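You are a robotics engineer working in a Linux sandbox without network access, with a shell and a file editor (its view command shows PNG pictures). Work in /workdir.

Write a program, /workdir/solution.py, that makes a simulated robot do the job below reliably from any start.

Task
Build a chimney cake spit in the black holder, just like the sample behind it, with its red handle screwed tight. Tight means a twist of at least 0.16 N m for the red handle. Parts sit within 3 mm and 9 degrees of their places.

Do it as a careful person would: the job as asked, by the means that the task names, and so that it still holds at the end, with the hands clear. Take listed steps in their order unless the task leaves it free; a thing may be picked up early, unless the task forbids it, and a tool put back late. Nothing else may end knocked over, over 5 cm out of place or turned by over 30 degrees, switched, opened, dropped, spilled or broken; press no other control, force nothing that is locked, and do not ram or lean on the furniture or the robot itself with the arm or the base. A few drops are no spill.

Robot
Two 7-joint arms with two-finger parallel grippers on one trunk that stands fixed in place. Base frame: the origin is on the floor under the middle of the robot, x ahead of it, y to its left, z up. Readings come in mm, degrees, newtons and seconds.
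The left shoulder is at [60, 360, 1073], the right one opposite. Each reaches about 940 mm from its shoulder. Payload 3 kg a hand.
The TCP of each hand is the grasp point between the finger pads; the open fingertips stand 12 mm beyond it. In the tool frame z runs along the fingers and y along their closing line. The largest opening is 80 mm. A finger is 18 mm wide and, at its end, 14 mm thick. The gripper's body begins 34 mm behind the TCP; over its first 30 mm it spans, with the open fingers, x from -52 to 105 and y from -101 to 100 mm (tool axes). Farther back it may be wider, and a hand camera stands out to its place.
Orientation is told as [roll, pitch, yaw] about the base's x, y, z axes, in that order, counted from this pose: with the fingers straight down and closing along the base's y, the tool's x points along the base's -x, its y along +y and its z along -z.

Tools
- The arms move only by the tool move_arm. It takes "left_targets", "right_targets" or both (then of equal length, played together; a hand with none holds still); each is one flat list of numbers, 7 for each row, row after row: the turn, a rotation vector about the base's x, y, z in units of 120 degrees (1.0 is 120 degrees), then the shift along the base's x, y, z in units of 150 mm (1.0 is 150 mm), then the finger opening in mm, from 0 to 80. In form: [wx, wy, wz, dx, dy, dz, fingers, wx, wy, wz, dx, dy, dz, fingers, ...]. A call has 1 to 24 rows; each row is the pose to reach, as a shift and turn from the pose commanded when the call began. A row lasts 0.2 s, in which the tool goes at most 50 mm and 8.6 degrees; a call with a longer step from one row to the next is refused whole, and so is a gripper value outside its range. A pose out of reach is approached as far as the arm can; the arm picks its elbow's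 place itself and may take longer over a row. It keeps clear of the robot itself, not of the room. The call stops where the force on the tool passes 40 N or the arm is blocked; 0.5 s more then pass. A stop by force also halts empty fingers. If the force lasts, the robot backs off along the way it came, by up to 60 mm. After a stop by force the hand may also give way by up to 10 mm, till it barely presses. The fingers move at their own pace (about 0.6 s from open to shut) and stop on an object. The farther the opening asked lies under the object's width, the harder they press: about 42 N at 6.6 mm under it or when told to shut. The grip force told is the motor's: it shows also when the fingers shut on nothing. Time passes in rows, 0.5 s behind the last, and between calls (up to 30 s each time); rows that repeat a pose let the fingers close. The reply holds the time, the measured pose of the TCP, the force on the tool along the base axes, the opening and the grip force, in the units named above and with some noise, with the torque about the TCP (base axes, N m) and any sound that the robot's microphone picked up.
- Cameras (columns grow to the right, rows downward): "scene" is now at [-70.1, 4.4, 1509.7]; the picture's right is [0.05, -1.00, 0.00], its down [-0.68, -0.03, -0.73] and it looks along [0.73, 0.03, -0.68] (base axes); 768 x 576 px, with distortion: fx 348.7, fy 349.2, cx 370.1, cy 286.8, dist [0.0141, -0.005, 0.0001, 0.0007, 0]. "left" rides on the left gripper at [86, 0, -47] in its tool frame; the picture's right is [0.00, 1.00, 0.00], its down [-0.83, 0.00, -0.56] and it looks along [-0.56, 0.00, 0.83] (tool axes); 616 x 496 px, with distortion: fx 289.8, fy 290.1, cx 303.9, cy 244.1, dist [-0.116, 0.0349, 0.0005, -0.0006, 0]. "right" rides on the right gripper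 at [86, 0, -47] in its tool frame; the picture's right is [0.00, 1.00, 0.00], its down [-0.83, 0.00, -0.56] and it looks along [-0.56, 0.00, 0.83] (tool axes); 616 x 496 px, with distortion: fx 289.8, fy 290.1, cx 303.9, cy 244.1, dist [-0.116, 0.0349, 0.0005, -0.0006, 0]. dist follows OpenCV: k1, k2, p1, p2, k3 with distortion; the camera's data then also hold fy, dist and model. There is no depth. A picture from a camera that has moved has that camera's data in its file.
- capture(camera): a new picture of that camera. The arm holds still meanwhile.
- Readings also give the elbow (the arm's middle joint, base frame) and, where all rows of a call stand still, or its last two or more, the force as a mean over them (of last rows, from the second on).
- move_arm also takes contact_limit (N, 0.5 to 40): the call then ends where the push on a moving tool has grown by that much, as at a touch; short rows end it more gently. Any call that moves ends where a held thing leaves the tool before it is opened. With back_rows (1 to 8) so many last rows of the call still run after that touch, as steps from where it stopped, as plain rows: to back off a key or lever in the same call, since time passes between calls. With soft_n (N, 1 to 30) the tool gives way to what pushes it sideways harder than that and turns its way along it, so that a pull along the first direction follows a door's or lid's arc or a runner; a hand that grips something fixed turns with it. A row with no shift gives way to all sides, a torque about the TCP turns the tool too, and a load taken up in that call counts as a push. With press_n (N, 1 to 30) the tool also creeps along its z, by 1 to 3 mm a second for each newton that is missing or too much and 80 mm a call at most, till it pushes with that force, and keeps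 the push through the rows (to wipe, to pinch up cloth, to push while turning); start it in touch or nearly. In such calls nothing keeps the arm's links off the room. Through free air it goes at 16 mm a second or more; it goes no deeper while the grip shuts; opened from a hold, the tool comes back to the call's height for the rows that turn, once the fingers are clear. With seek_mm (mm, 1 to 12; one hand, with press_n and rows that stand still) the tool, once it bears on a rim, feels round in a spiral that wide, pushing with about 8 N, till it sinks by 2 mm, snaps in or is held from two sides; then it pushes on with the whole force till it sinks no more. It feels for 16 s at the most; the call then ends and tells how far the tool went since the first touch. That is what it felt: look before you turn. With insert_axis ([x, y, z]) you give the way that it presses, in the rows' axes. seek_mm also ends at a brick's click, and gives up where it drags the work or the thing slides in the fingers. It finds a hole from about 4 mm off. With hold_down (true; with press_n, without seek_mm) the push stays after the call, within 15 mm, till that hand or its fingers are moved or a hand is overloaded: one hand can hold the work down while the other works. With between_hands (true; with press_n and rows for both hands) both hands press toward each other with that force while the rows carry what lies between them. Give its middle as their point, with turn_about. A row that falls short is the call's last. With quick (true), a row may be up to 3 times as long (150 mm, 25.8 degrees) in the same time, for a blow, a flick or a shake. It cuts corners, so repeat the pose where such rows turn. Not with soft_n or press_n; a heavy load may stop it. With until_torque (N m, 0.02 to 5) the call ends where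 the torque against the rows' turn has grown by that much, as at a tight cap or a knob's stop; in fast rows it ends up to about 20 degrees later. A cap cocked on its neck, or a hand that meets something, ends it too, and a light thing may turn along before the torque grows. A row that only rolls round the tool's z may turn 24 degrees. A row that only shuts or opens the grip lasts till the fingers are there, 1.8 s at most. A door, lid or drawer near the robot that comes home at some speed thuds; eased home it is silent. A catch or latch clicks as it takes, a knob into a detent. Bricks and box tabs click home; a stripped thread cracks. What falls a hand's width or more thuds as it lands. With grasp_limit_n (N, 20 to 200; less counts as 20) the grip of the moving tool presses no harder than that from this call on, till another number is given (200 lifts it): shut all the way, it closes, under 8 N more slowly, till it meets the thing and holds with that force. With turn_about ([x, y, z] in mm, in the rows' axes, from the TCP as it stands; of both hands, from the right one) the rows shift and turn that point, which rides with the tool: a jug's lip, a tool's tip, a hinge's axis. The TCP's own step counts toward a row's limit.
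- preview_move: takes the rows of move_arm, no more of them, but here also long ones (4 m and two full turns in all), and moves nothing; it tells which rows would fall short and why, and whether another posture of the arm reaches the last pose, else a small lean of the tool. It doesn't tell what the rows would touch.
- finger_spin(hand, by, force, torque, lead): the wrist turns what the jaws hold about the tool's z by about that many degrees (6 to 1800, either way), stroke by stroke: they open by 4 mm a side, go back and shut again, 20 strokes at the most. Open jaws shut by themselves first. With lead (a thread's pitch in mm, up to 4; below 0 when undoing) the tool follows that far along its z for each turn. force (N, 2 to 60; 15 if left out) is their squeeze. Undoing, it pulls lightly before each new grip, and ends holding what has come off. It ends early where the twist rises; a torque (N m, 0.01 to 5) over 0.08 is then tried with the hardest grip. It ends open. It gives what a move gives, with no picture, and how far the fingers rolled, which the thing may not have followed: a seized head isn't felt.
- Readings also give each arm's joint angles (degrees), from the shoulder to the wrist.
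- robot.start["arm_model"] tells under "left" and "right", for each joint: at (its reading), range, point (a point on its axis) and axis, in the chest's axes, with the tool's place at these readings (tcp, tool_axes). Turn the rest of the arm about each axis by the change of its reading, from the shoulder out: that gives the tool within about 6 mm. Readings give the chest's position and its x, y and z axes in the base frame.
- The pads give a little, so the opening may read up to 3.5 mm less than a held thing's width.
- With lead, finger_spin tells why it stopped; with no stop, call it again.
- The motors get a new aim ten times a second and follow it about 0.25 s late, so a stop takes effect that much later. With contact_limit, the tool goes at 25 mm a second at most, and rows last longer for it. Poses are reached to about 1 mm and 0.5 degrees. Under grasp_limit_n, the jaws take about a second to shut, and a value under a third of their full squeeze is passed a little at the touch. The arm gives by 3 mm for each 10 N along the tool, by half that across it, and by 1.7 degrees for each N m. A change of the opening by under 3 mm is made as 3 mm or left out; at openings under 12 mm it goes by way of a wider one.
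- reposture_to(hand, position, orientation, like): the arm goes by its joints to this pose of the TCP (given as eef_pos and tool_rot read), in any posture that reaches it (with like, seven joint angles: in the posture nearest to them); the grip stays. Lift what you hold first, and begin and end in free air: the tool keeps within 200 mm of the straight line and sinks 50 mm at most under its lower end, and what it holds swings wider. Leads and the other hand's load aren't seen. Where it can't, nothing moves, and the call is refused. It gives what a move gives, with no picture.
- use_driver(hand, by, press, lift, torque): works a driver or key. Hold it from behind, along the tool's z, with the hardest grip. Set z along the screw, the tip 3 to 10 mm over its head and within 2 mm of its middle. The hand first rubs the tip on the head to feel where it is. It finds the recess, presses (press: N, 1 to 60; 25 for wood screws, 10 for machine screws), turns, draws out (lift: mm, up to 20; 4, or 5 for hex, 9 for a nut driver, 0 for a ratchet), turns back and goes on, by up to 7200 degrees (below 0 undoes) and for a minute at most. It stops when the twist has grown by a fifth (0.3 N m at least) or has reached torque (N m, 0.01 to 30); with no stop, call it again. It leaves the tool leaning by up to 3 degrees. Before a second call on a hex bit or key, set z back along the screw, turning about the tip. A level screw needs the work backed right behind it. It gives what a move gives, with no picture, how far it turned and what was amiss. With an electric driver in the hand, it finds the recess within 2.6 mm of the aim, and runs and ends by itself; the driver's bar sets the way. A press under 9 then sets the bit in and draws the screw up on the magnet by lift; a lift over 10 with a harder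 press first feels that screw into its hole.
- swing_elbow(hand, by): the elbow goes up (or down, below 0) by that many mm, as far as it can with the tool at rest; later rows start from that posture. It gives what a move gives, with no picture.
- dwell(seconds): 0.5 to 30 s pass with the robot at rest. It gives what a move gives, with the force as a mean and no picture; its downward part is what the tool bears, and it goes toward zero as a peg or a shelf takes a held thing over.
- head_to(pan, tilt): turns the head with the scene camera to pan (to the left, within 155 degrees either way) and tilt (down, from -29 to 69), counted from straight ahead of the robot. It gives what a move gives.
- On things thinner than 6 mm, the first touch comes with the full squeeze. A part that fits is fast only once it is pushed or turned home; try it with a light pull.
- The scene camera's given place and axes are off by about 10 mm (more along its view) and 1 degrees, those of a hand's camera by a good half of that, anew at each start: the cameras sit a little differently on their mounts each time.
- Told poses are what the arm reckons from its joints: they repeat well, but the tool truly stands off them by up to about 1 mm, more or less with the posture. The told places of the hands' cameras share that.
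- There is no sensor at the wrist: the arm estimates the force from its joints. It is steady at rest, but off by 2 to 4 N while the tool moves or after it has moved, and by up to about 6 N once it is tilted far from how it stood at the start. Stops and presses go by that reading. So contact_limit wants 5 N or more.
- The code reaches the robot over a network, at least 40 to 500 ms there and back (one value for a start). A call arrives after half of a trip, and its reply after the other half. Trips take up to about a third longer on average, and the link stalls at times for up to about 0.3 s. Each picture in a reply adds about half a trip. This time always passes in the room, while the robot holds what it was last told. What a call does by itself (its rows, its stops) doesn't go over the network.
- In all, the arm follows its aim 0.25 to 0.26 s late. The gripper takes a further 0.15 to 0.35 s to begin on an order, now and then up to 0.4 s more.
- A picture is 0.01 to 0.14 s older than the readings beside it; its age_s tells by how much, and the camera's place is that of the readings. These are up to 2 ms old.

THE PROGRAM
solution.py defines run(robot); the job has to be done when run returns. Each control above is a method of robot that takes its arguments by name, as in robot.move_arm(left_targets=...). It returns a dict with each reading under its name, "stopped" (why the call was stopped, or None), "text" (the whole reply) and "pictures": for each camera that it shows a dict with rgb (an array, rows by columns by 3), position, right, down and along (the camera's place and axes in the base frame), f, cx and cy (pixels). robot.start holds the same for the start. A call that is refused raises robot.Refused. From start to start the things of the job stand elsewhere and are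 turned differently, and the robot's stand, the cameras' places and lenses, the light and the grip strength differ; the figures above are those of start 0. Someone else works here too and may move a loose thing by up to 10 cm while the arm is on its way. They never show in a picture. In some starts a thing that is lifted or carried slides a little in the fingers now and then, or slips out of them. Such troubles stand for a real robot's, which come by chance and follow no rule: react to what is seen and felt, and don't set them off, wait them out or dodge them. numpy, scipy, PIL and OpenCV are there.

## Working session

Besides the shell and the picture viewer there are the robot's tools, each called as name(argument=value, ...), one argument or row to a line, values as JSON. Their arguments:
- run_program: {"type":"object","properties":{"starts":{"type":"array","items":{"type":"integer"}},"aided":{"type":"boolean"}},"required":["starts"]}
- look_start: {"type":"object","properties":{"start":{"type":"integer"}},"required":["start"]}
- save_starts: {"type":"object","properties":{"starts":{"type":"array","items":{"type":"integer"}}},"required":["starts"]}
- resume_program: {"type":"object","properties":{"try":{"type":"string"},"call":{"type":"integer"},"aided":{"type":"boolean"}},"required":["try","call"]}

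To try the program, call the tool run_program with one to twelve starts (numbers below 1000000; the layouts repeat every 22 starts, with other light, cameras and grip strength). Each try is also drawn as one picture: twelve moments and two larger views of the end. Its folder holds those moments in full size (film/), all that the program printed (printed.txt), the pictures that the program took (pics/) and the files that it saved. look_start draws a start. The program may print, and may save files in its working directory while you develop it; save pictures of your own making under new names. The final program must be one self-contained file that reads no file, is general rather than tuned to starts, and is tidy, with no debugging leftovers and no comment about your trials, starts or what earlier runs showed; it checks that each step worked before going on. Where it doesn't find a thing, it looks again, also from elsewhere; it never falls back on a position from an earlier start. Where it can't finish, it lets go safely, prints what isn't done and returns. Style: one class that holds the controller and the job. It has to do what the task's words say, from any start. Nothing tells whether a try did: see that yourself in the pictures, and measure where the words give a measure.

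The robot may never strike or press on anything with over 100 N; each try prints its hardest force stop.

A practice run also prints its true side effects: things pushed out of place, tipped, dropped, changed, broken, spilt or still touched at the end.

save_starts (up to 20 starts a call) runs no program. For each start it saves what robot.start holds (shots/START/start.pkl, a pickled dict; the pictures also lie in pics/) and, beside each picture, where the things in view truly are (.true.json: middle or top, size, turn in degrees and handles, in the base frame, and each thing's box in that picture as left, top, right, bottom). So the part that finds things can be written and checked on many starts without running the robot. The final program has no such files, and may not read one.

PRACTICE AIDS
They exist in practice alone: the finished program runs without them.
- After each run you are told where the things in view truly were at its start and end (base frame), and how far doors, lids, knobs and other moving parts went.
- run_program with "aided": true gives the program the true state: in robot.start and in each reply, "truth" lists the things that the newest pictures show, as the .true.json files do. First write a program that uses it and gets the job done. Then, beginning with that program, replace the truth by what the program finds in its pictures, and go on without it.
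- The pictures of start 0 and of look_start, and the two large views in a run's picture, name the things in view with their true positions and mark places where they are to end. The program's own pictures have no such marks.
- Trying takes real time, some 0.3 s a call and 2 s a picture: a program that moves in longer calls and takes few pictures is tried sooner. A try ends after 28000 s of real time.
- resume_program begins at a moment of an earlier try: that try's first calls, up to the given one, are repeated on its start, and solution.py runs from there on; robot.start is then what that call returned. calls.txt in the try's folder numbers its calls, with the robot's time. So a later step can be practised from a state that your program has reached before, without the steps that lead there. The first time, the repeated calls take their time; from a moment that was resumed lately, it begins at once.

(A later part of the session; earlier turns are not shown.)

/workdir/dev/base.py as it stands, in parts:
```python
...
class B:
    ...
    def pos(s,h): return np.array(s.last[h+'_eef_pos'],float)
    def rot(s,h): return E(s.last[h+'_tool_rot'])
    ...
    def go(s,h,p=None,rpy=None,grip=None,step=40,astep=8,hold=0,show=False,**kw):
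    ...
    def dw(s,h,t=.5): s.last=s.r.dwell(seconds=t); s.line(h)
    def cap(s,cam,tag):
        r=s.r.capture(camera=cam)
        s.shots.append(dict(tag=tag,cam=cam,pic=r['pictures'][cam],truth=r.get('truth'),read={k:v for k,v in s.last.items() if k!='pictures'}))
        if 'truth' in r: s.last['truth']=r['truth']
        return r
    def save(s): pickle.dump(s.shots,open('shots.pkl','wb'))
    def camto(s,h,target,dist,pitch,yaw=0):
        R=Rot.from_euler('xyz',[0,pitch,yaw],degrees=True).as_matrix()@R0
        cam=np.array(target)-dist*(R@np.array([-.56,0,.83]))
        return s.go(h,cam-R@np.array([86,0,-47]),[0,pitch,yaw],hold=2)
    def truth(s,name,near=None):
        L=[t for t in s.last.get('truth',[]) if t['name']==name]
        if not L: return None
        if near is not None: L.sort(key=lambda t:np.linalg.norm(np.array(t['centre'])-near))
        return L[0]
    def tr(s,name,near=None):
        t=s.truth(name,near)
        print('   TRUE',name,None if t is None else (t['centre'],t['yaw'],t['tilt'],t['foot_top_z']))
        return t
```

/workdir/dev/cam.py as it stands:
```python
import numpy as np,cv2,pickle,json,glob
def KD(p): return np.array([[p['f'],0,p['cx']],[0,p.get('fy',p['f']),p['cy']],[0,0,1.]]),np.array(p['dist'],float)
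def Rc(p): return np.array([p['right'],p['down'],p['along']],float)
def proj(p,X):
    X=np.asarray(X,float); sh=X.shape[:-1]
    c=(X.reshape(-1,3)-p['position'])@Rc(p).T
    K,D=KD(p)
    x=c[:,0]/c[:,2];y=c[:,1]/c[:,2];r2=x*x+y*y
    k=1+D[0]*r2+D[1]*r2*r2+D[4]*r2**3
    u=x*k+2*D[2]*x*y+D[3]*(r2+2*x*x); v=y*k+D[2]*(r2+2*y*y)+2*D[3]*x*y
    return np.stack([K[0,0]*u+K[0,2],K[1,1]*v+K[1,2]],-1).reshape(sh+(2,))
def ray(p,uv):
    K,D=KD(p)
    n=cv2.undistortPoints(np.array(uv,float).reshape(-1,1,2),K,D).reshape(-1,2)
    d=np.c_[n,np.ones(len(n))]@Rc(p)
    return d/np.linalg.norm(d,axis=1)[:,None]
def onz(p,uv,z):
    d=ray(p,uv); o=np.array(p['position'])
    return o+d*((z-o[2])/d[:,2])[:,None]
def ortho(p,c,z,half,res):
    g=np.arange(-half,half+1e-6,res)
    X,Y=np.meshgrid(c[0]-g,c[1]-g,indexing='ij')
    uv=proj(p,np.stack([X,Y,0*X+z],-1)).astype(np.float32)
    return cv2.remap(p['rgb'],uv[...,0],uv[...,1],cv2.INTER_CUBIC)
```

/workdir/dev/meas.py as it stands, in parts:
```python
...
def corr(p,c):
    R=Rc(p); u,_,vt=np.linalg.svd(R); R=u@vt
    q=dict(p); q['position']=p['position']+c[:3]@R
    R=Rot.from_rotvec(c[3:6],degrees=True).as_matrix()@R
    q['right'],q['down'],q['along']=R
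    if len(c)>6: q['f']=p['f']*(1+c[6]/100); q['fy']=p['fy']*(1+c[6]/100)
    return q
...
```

View /workdir/dev/a.png

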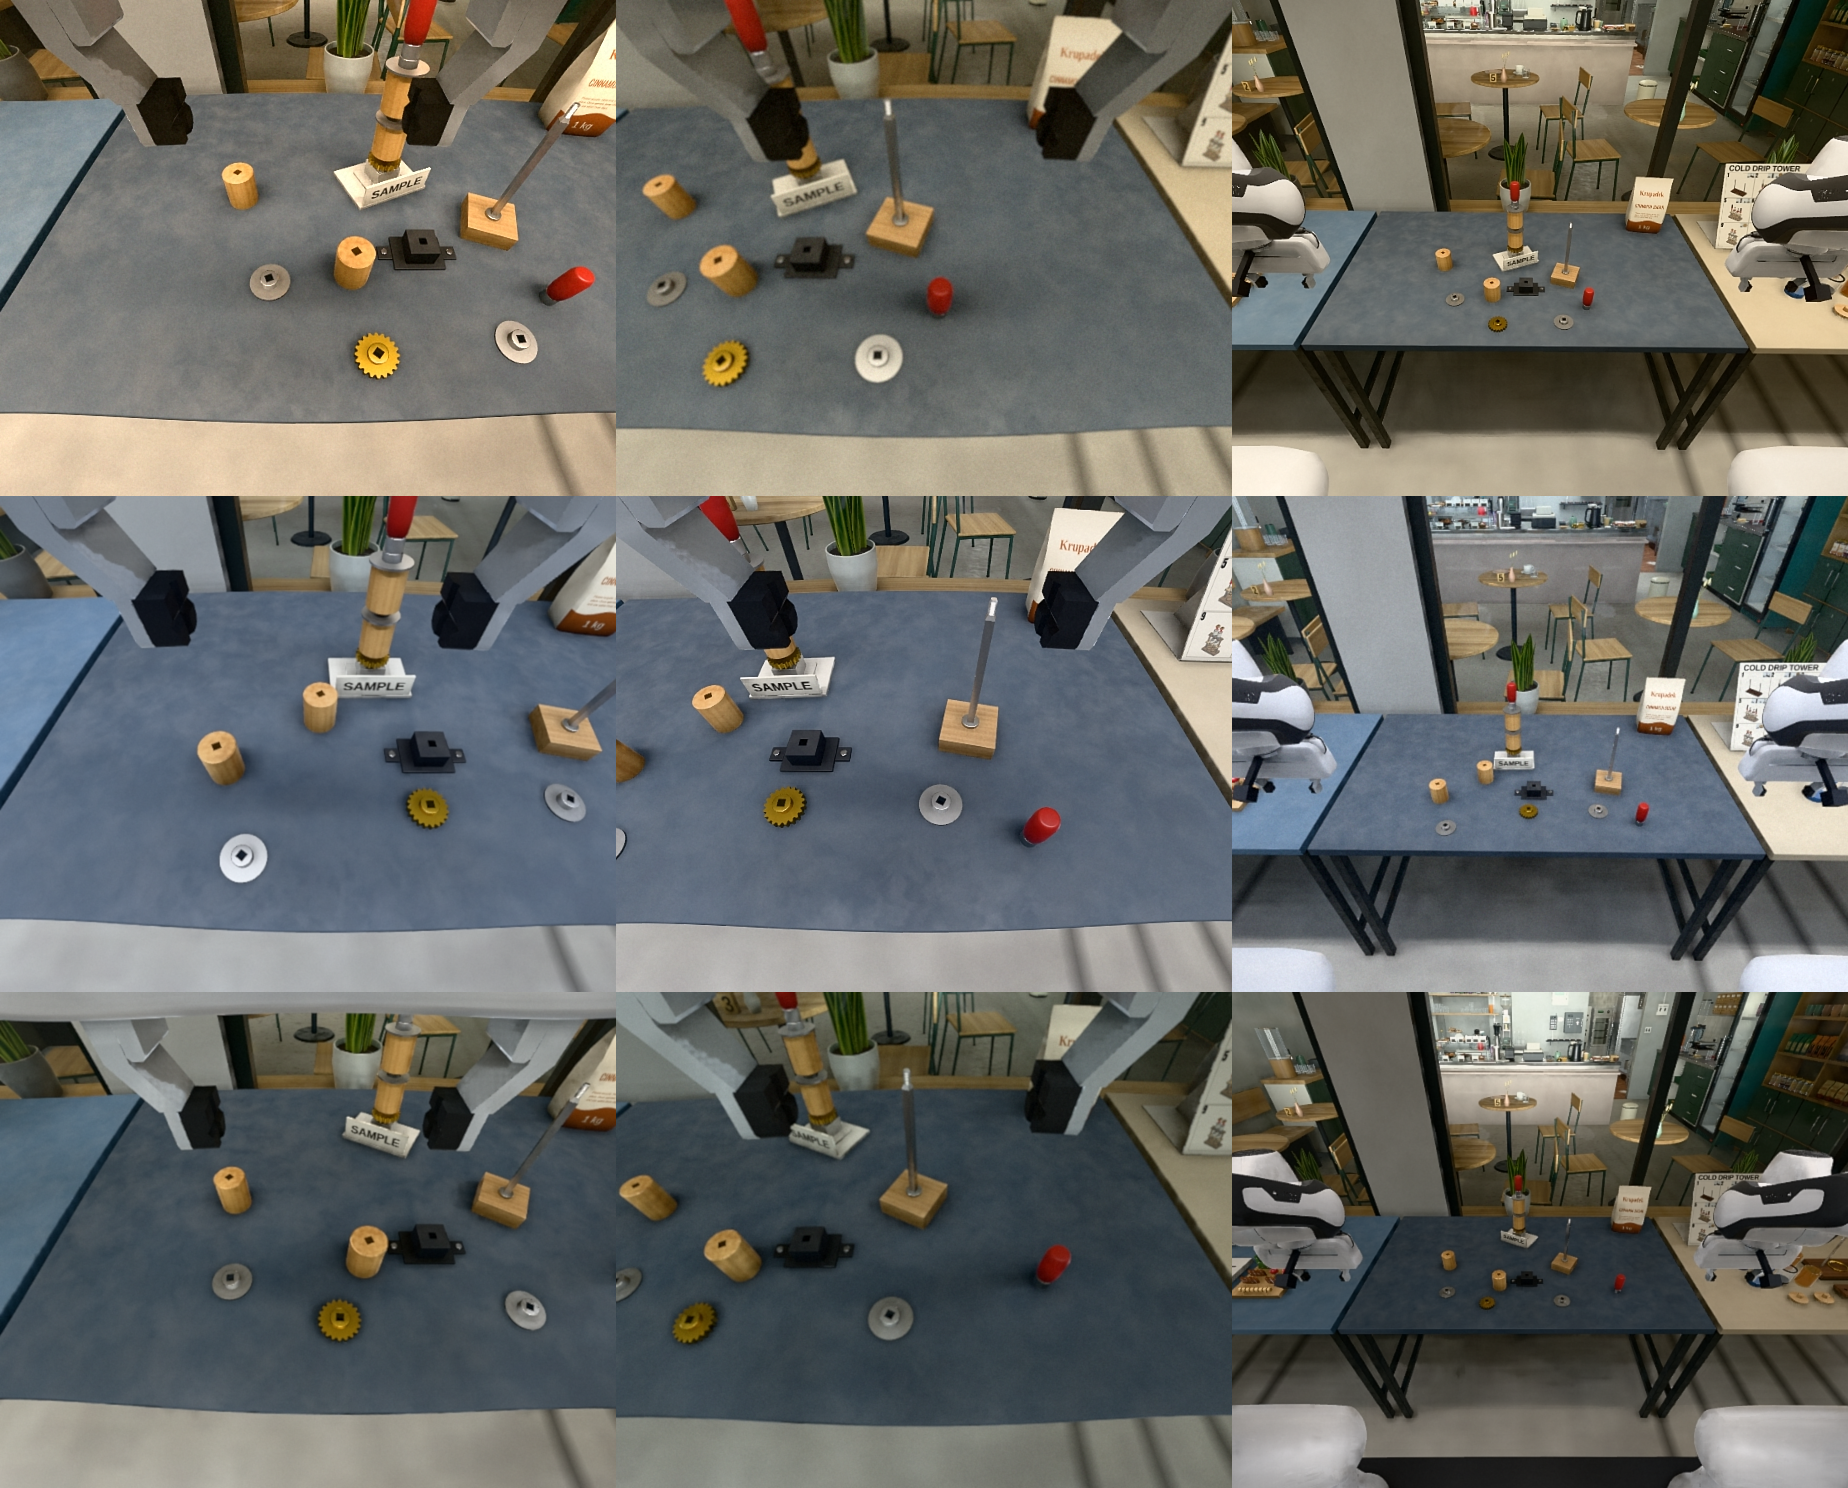

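```bash
cd /workdir; cat dev/base.py > solution.py; cat >> solution.py <<'E'
def run(robot):
    b=B(robot); b.line=lambda h:None
    b.go('right',[420,-600,1050],[0,0,0])
    h='left'
    for tag,c,d,yaw in(('disc',[708,265,762],100,0),('cog',[677,128,764],100,-45),('roller',[776,144,795],120,-20),('holder',[770,0,785],110,-20),('handle',[645,-254,790],110,-45),('tip',[877,-105,950],115,-30)):
        b.camto(h,np.array(c)+[-20,0,120],d,-56,yaw)
        b.camto(h,c,d,-56,yaw); b.dw(h); b.cap(h,tag)
        b.camto(h,np.array(c)+[-20,0,150],d,-56,yaw)
    b.save()
E
```

```text
(no output)
```

run_program(
  starts=[0],
  aided=true,
)

```text
start 0: the program ran to its end; ended at 45 s after 31 calls; force stops 0; side effects: none; picture: runs/017_start0/film.png
truly, at the start (base frame, mm): square spindle middle [877.0, -105.0, 852.0], turned -75.0 degrees; brass cog middle [677.0, 128.0, 749.0], turned -91.0 degrees; wooden roller middle [776.0, 144.0, 771.0], turned -106.0 degrees; guard disc middle [723.0, -177.0, 747.0], turned -41.0 degrees; wooden roller middle [803.0, 225.0, 771.0], turned -124.0 degrees; guard disc middle [708.0, 265.0, 747.0], turned -126.0 degrees; red handle middle [645.0, -254.0, 777.0], turned -97.0 degrees
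truly, at the end (base frame, mm): square spindle middle [877.0, -105.0, 852.0], turned -75.0 degrees; brass cog middle [677.0, 128.0, 749.0], turned -91.0 degrees; wooden roller middle [776.0, 144.0, 771.0], turned -106.0 degrees; guard disc middle [723.0, -177.0, 747.0], turned -41.0 degrees; wooden roller middle [803.0, 225.0, 771.0], turned -124.0 degrees; guard disc middle [708.0, 265.0, 747.0], turned -126.0 degrees; red handle middle [645.0, -254.0, 777.0], turned -97.0 degrees; spindle block middle [877.0, -105.0, 755.0], turned -75.0 degrees; sample spit middle [1060.0, 100.0, 886.0], turned -121.0 degrees
```

```bash
cd /workdir; cat > dev/prof.py <<'E'
import sys; sys.path.insert(0,'dev')
from meas import *
q=pickle.load(open('dev/q0.pkl','rb'))
S=pickle.load(open('runs/017_start0/shots.pkl','rb'))
C=dict(disc=([708,265.3,750],0),cog=([677,128,750],-45),roller=([776.3,144,770],-20),holder=([770,0,770],-20),handle=([645,-254,780],-45),tip=([877,-105,940],-30))
ims=[]
for s in S:
    c,y=C[s['tag']]; p=corr(s['pic'],q['left']); y=np.radians(y)
    h=20 if s['tag']=='tip' else 40
    A,Z=np.meshgrid(np.linspace(-h,h,601),np.linspace(h,-h,601))
    uv=proj(p,np.stack([c[0]+A*np.sin(y),c[1]-A*np.cos(y),c[2]+Z],-1)).astype(np.float32)
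    o=cv2.remap(p['rgb'],uv[...,0],uv[...,1],cv2.INTER_CUBIC); o=(255*(o/255)**.7).astype(np.uint8)
    for i in range(0,601,3000//h): o[i,::5]=o[::5,i]=(0,255,0)
    ims.append(o)
cv2.imwrite('dev/a.png',np.vstack([np.hstack(ims[:3]),np.hstack(ims[3:])])[...,::-1])
E
python3 dev/prof.py
```

```text
(no output)
```

View /workdir/dev/a.png

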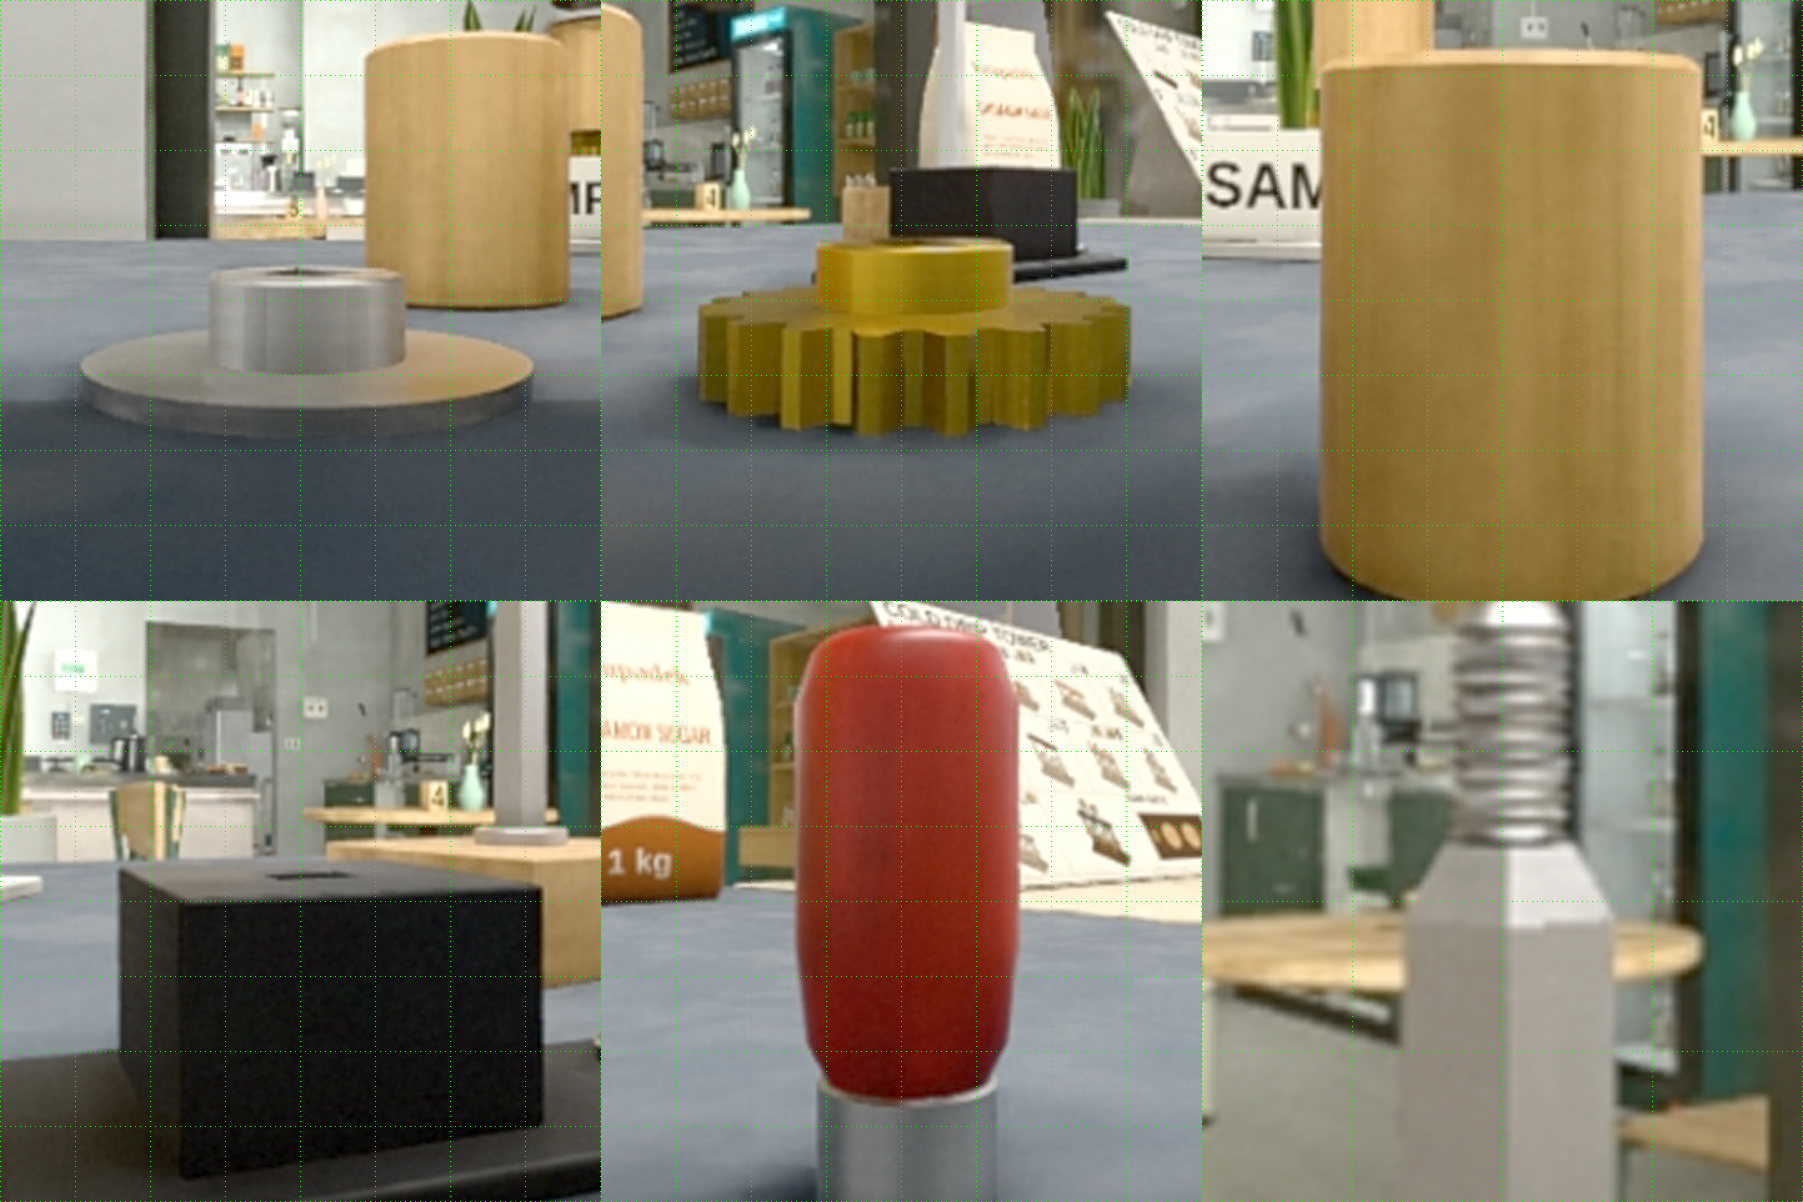

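```bash
cd /workdir; cat dev/base.py > solution.py; cat >> solution.py <<'E'
def run(robot):
    b=B(robot)
    h='right'
    def roll(a,step=20,dz=0,hold=0,**kw):
        ax=b.cr[h].apply([0,0,-1])
        rpy=(Rot.from_rotvec(ax*a,degrees=True)*b.cr[h]).as_euler('xyz',degrees=True)
        b.go(h,b.cp[h]+ax*dz,rpy,astep=step,hold=hold,**kw)
    def l2(h):
        L=b.last;t=b.truth('red handle');s=b.truth('square spindle')
        print('Mz',L[h+'_moment'][2],L[h+'_grip_force'],L[h+'_tool_rot'][2],t['yaw'],t['foot_top_z'][0],s['yaw'],(L['stopped'] or '')[:130],[l for l in L['text'].split('\n') if not l.startswith(('left','right','chest','head','clock','stop'))] or '')
    b.line=no=lambda h:None
    o=[0,-1.5,27]
    for dy in(-1,-1.5,-2,-2.5,-3,0):
        b.go(h,b.cp[h]*[1,1,0]+Z*1015,o)
        b.go(h,[769,dy-.5,1015],o,hold=3); p=b.pos(h)+b.rot(h).apply([0,0,-48])
        b.go(h,[769,dy-.5,998],o,step=2,contact_limit=6); print(p.round(1),b.pos(h)[2]-48)
    b.go(h,[770,0,1003],[0,-1,27],grip=50,hold=2); b.tr('red handle')
    roll(-90)
    for i in range(11):
        b.go(h,grip=0,grasp_limit_n=25)
        roll(170,dz=.6,until_torque=.25)
        if b.last['stopped']: break
        b.go(h,grip=50); roll(-170)
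    print(i); l2(h); b.line=l2
    b.go(h,grip=50); roll(-40)
    for f in (30,35,200):
        b.go(h,grip=0,grasp_limit_n=f)
        for i in range(3): roll(6,step=1,hold=1)
        b.go(h,grip=50)
E
```

```text
(no output)
```

resume_program(
  try="014_start0",
  call=156,
  aided=true,
)

```text
start 0: the program ran to its end; ended at 347 s after 71 calls; force stops 0; side effects: none; picture: runs/018_start0/film.png
truly, at the start (base frame, mm): square spindle middle [877.0, -105.0, 852.0], turned -75.0 degrees; brass cog middle [677.0, 128.0, 749.0], turned -91.0 degrees; wooden roller middle [776.0, 144.0, 771.0], turned -106.0 degrees; guard disc middle [723.0, -177.0, 747.0], turned -41.0 degrees; wooden roller middle [803.0, 225.0, 771.0], turned -124.0 degrees; guard disc middle [708.0, 265.0, 747.0], turned -126.0 degrees; red handle middle [645.0, -254.0, 777.0], turned -97.0 degrees
truly, at the end (base frame, mm): square spindle middle [770.0, 0.0, 856.0], turned -96.0 degrees; brass cog middle [770.0, 0.0, 788.0], turned -99.0 degrees; wooden roller middle [770.0, 0.0, 828.0], turned -99.0 degrees; guard disc middle [770.0, 0.0, 880.0], turned -8.0 degrees; wooden roller middle [821.0, 221.0, 771.0], turned -123.0 degrees; guard disc middle [770.0, 0.0, 866.0], turned -99.0 degrees; red handle middle [770.0, 0.0, 987.0], turned -78.0 degrees; spindle block middle [877.0, -105.0, 755.0], turned -75.0 degrees; sample spit middle [1060.0, 100.0, 886.0], turned -121.0 degrees
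[771.2   0.6 966.8] 955.0
[770.6  -0.4 967. ] 954.9
[770.6  -2.4 967. ] 955.1
[770.2  -3.  968.2] 964.4
[769.7  -2.5 966.6] 955.4
[770.2  -0.6 966.4] 955.2
   TRUE red handle ([770.0, 0.0, 992.0], -72.0, 0, [955.0, 1030.0])
8
Mz 0.01 25.2 36.9 -69.0 950.0 -87.0 stopped in row 6 (right hand): the torque grew by the amount asked; the commanded pose is now the measured one 
Mz -0.07 0.1 37.0 -69.0 950.0 -87.0  
Mz -0.16 0.0 77.3 -69.0 950.0 -87.0  
Mz -0.15 25.1 77.1 -69.0 950.0 -87.0  
Mz -0.07 25.3 71.4 -75.0 950.0 -93.0  
Mz 0.3 25.0 65.9 -79.0 950.0 -97.0  
Mz 0.36 24.8 59.9 -79.0 950.0 -97.0  
Mz 0.03 0.1 59.0 -78.0 950.0 -95.0  
Mz 0.03 34.0 59.0 -78.0 950.0 -95.0  
Mz 0.66 32.8 54.2 -80.0 950.0 -98.0  
Mz 0.72 34.4 48.6 -80.0 950.0 -98.0  
Mz 0.45 34.1 42.3 -80.0 950.0 -98.0  
Mz -0.14 0.0 41.3 -78.0 950.0 -96.0  
Mz -0.13 41.9 41.3 -78.0 950.0 -96.0  
Mz 0.56 42.0 36.4 -80.0 950.0 -98.0  
Mz 0.84 41.7 30.6 -81.0 950.0 -99.0  
Mz 0.6 42.0 24.4 -81.0 950.0 -98.0  
Mz -0.14 0.1 22.9 -78.0 950.0 -96.0
```

```bash
cd /workdir && ls && cat dev/base.py && cat dev/cam.py && cat dev/meas.py
```

```text
dev
pics
runs
shots
solution.py
start0
import numpy as np, pickle, cv2
from scipy.spatial.transform import Rotation as Rot
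np.set_printoptions(suppress=True)
R0=np.diag([-1.,1,-1])
def E(rpy): return Rot.from_euler('xyz',rpy,degrees=True)
def U(y): return np.array([np.cos(np.radians(y)),np.sin(np.radians(y)),0])
Z=np.array([0,0,1.])
class B:
    def __init__(s,robot):
        s.r=robot; s.last=robot.start; s.shots=[]
        if 'clock' not in s.last: s.last=robot.dwell(seconds=.5)
        s.grip={h:float(np.clip(s.last[h+'_finger_gap'],0,80)) for h in('left','right')}
        s.cp={};s.cr={}
        for h in s.grip:
            if s.last[h+'_grip_force']>5: s.grip[h]=0
            s.sync(h)
    def sync(s,h): s.cp[h]=s.pos(h); s.cr[h]=s.rot(h)
    def pos(s,h): return np.array(s.last[h+'_eef_pos'],float)
    def rot(s,h): return E(s.last[h+'_tool_rot'])
    def line(s,h):
        L=s.last
        print(h[0],np.round(s.cp[h],1),'err',np.round(s.pos(h)-s.cp[h],1),np.round((s.rot(h)*s.cr[h].inv()).as_rotvec(degrees=True),1),'F',L[h+'_ft_force'],'M',L[h+'_moment'],'gap',L[h+'_finger_gap'],L[h+'_grip_force'],(L['stopped'] or '').replace('the force on the tool changed by as much as was asked','TOUCH').split('; the commanded')[0],L['clock'],[l for l in L['text'].split('\n') if not l.startswith(('left','right','chest','head','clock','stop'))] or '')
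    def go(s,h,p=None,rpy=None,grip=None,step=40,astep=8,hold=0,show=False,**kw):
        if grip is not None: s.grip[h]=grip
        d=np.zeros(3) if p is None else np.array(p,float)-s.cp[h]
        w=np.zeros(3) if rpy is None else (E(rpy)*s.cr[h].inv()).as_rotvec(degrees=True)
        n=int(max(1,np.ceil(np.linalg.norm(d)/step),np.ceil(np.linalg.norm(w)/astep)))
        n=min(n,24-hold)
        rows=[]
        for i in list(range(1,n+1))+[n]*hold:
            rows+=list(w*i/n/120)+list(d*i/n/150)+[s.grip[h]]
        s.last=s.r.move_arm(**{h+'_targets':[float(x) for x in rows]},**kw)
        s.cp[h]=s.cp[h]+d
        if rpy is not None: s.cr[h]=E(rpy)
        s.line(h)
        if show: print(s.last['text'])
        if s.last['stopped'] or 'press_n' in kw or 'soft_n' in kw or np.linalg.norm(s.pos(h)-s.cp[h])>6: s.sync(h)
        return s.last
    def dw(s,h,t=.5): s.last=s.r.dwell(seconds=t); s.line(h)
    def cap(s,cam,tag):
        r=s.r.capture(camera=cam)
        s.shots.append(dict(tag=tag,cam=cam,pic=r['pictures'][cam],truth=r.get('truth'),read={k:v for k,v in s.last.items() if k!='pictures'}))
        if 'truth' in r: s.last['truth']=r['truth']
        return r
    def save(s): pickle.dump(s.shots,open('shots.pkl','wb'))
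    def camto(s,h,target,dist,pitch,yaw=0):
        R=Rot.from_euler('xyz',[0,pitch,yaw],degrees=True).as_matrix()@R0
        cam=np.array(target)-dist*(R@np.array([-.56,0,.83]))
        return s.go(h,cam-R@np.array([86,0,-47]),[0,pitch,yaw],hold=2)
    def truth(s,name,near=None):
        L=[t for t in s.last.get('truth',[]) if t['name']==name]
        if not L: return None
        if near is not None: L.sort(key=lambda t:np.linalg.norm(np.array(t['centre'])-near))
        return L[0]
    def tr(s,name,near=None):
        t=s.truth(name,near)
        print('   TRUE',name,None if t is None else (t['centre'],t['yaw'],t['tilt'],t['foot_top_z']))
        return t
import numpy as np,cv2,pickle,json,glob
def KD(p): return np.array([[p['f'],0,p['cx']],[0,p.get('fy',p['f']),p['cy']],[0,0,1.]]),np.array(p['dist'],float)
def Rc(p): return np.array([p['right'],p['down'],p['along']],float)
def proj(p,X):
    X=np.asarray(X,float); sh=X.shape[:-1]
    c=(X.reshape(-1,3)-p['position'])@Rc(p).T
    K,D=KD(p)
    x=c[:,0]/c[:,2];y=c[:,1]/c[:,2];r2=x*x+y*y
    k=1+D[0]*r2+D[1]*r2*r2+D[4]*r2**3
    u=x*k+2*D[2]*x*y+D[3]*(r2+2*x*x); v=y*k+D[2]*(r2+2*y*y)+2*D[3]*x*y
    return np.stack([K[0,0]*u+K[0,2],K[1,1]*v+K[1,2]],-1).reshape(sh+(2,))
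def ray(p,uv):
    K,D=KD(p)
    n=cv2.undistortPoints(np.array(uv,float).reshape(-1,1,2),K,D).reshape(-1,2)
    d=np.c_[n,np.ones(len(n))]@Rc(p)
    return d/np.linalg.norm(d,axis=1)[:,None]
def onz(p,uv,z):
    d=ray(p,uv); o=np.array(p['position'])
    return o+d*((z-o[2])/d[:,2])[:,None]
def ortho(p,c,z,half,res):
    g=np.arange(-half,half+1e-6,res)
    X,Y=np.meshgrid(c[0]-g,c[1]-g,indexing='ij')
    uv=proj(p,np.stack([X,Y,0*X+z],-1)).astype(np.float32)
    return cv2.remap(p['rgb'],uv[...,0],uv[...,1],cv2.INTER_CUBIC)
import sys; sys.path.insert(0,'dev')
from cam import *
from scipy.spatial.transform import Rotation as Rot
from scipy.optimize import least_squares
from scipy.ndimage import map_coordinates
np.set_printoptions(precision=2,suppress=True)
def corr(p,c):
    R=Rc(p); u,_,vt=np.linalg.svd(R); R=u@vt
    q=dict(p); q['position']=p['position']+c[:3]@R
    R=Rot.from_rotvec(c[3:6],degrees=True).as_matrix()@R
    q['right'],q['down'],q['along']=R
    if len(c)>6: q['f']=p['f']*(1+c[6]/100); q['fy']=p['fy']*(1+c[6]/100)
    return q
def circ(r,z,n=32,c=(0,0)):
    a=np.arange(n)*2*np.pi/n
    return np.c_[c[0]+r*np.cos(a),c[1]+r*np.sin(a),0*a+z],np.c_[-np.sin(a),np.cos(a),0*a]
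def rect(a,b,z,n=6):
    t=np.linspace(-.7,.7,n); o=np.ones(n)
    P=np.vstack([np.c_[a*o,b*t],np.c_[-a*t,b*o],np.c_[-a*o,-b*t],np.c_[a*t,-b*o]])
    T=np.repeat([[0,1,0],[-1,0,0],[0,-1,0],[1,0,0]],n,0)
    return np.c_[P,np.full(4*n,z)],T
def place(PT,x,y,yaw):
    R=Rot.from_euler('z',yaw,degrees=True).as_matrix()
    return PT[0]@R.T+[x,y,740],PT[1]@R.T
def edges(p,P,T,w):
    uv=proj(p,P); t=proj(p,P+.1*T)-uv; t/=np.linalg.norm(t,axis=1)[:,None]; n=np.c_[t[:,1],-t[:,0]]
    s=np.arange(-w-.5,w+.51,.25)
    prof=0
    for k in(-1,0,1):
        q=(uv[:,None]+s[None,:,None]*n[:,None]+k*t[:,None]).astype(np.float32)
        prof=prof+cv2.remap(p['sm'],q[...,0],q[...,1],cv2.INTER_CUBIC)/3
    g=np.linalg.norm(prof[:,4:]-prof[:,:-4],axis=2); i=g.argmax(1)
    dep=(P-p['position'])@p['along']; ang=dep/np.linalg.norm(P-p['position'],axis=1)
    ok=(g.max(1)>5)&(i>0)&(i<g.shape[1]-1)&(uv[:,0]>5)&(uv[:,0]<610)&(uv[:,1]>5)&(uv[:,1]<480)&(ang>.55)&~((uv[:,1]>330)&(abs(uv[:,0]-305)>95))
    return uv+s[2:-2][i][:,None]*n,n,ok
if __name__=='__main__':
    S=pickle.load(open('runs/004_start0/shots.pkl','rb'))
    S=[s for s in S if s['cam']!='scene' and s['tag'] not in('sample','sptop')]
    for s in S: s['pic']['sm']=cv2.GaussianBlur(s['pic']['rgb'].astype(np.float32),(0,0),.7)
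    par=dict(cog=[677,128,-91],d1=[708,265,-126],d2=[723,-177,-41],r1=[776,144,-106],r2=[803,225,-124],ho=[770,0,0],bl=[877,-105,-75],
      cogs=[5.4,12.5,18],ds=[5.4,12.5,14,29,3],rs=[5.4,25,62],hs=[5.5,22,22,34,30,40,4,4.5,6,52],left=[-.7,.3,-6,-.6,-.3,-.6,0],right=[-6,-2.7,0,0,-.5,.4,0])
    def model(q):
        M=[]
        c=q['cogs'];M+=[place(e,*q['cog']) for e in(rect(c[0],c[0],c[2]),circ(c[1],c[2]))]
        c=q['ds']
        for k in('d1','d2'):M+=[place(e,*q[k]) for e in(rect(c[0],c[0],c[2]),circ(c[1],c[2]),circ(c[3],c[4]))]
        c=q['rs']
        for k in('r1','r2'):M+=[place(e,*q[k]) for e in(rect(c[0],c[0],c[2]),circ(c[1],c[2]))]
        c=q['hs'];M+=[place(e,*q['ho']) for e in(rect(c[0],c[0],c[3]),rect(c[1],c[2],c[3]),rect(c[4],c[5],c[6]),circ(c[7],c[8],12,(0,c[9])),circ(c[7],c[8],12,(0,-c[9])))]
        M+=[place(rect(40,40,30),*q['bl'])]
        return np.vstack([m[0] for m in M]),np.vstack([m[1] for m in M])
    keys=list(par); sz=np.cumsum([len(par[k]) for k in keys])[:-1]
    un=lambda x:dict(zip(keys,np.split(x,sz)))
    x=np.concatenate([par[k] for k in keys]).astype(float); x0=x.copy()
    for it,w in enumerate((7,6,5,4,4,3,3,2,2,2)):
        sig=np.concatenate([[.1]*3 if k in('cog','d1','d2','r1','r2','bl') else [6,6,6,1,1,1,.01 if it<4 else 1] if k in('left','right') else [3 if it>4 or k in('ho',) else .01]*len(par[k]) for k in keys])
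        q=un(x);P,T=model(q)
        O=[edges(corr(s['pic'],q[s['cam']]),P,T,w) for s in S]
        def res(x):
            q=un(x);P,T=model(q)
            return np.concatenate([((proj(corr(s['pic'],q[s['cam']]),P[ok])-uv[ok])*n[ok]).sum(1) for s,(uv,n,ok) in zip(S,O)]+[(x-x0)/sig*.5])
        r=least_squares(res,x,loss='cauchy',f_scale=w/4); x=r.x
        print(w,np.median(abs(r.fun)))
    for k,v in un(x).items(): print(k,v)
    ims=[];q=un(x);P,T=model(q)
    pickle.dump(q,open('dev/q0.pkl','wb'))
    for tag,c,z in(('cogtop','cog',750),('disc','d1',754),('holder','ho',740+q['hs'][3]),('holdertop','ho',744),('cog','cog',750),('roller','r1',802)):
        s=[s for s in S if s['tag']==tag][0]; p=corr(s['pic'],q[s['cam']])
        h=80 if tag=='holdertop' else 40
        o=ortho(p,q[c],z,h,h/300)
        if c=='ho': o=(255*(o/255)**.5).astype(np.uint8)
        for i in range(0,601,int(3000/h) if h==40 else 75): o[i,::5]=o[::5,i]=(255,0,0)
        ims.append(o)
    cv2.imwrite('dev/a.png',np.vstack([np.hstack(ims[:3]),np.hstack(ims[3:])])[...,::-1])
```

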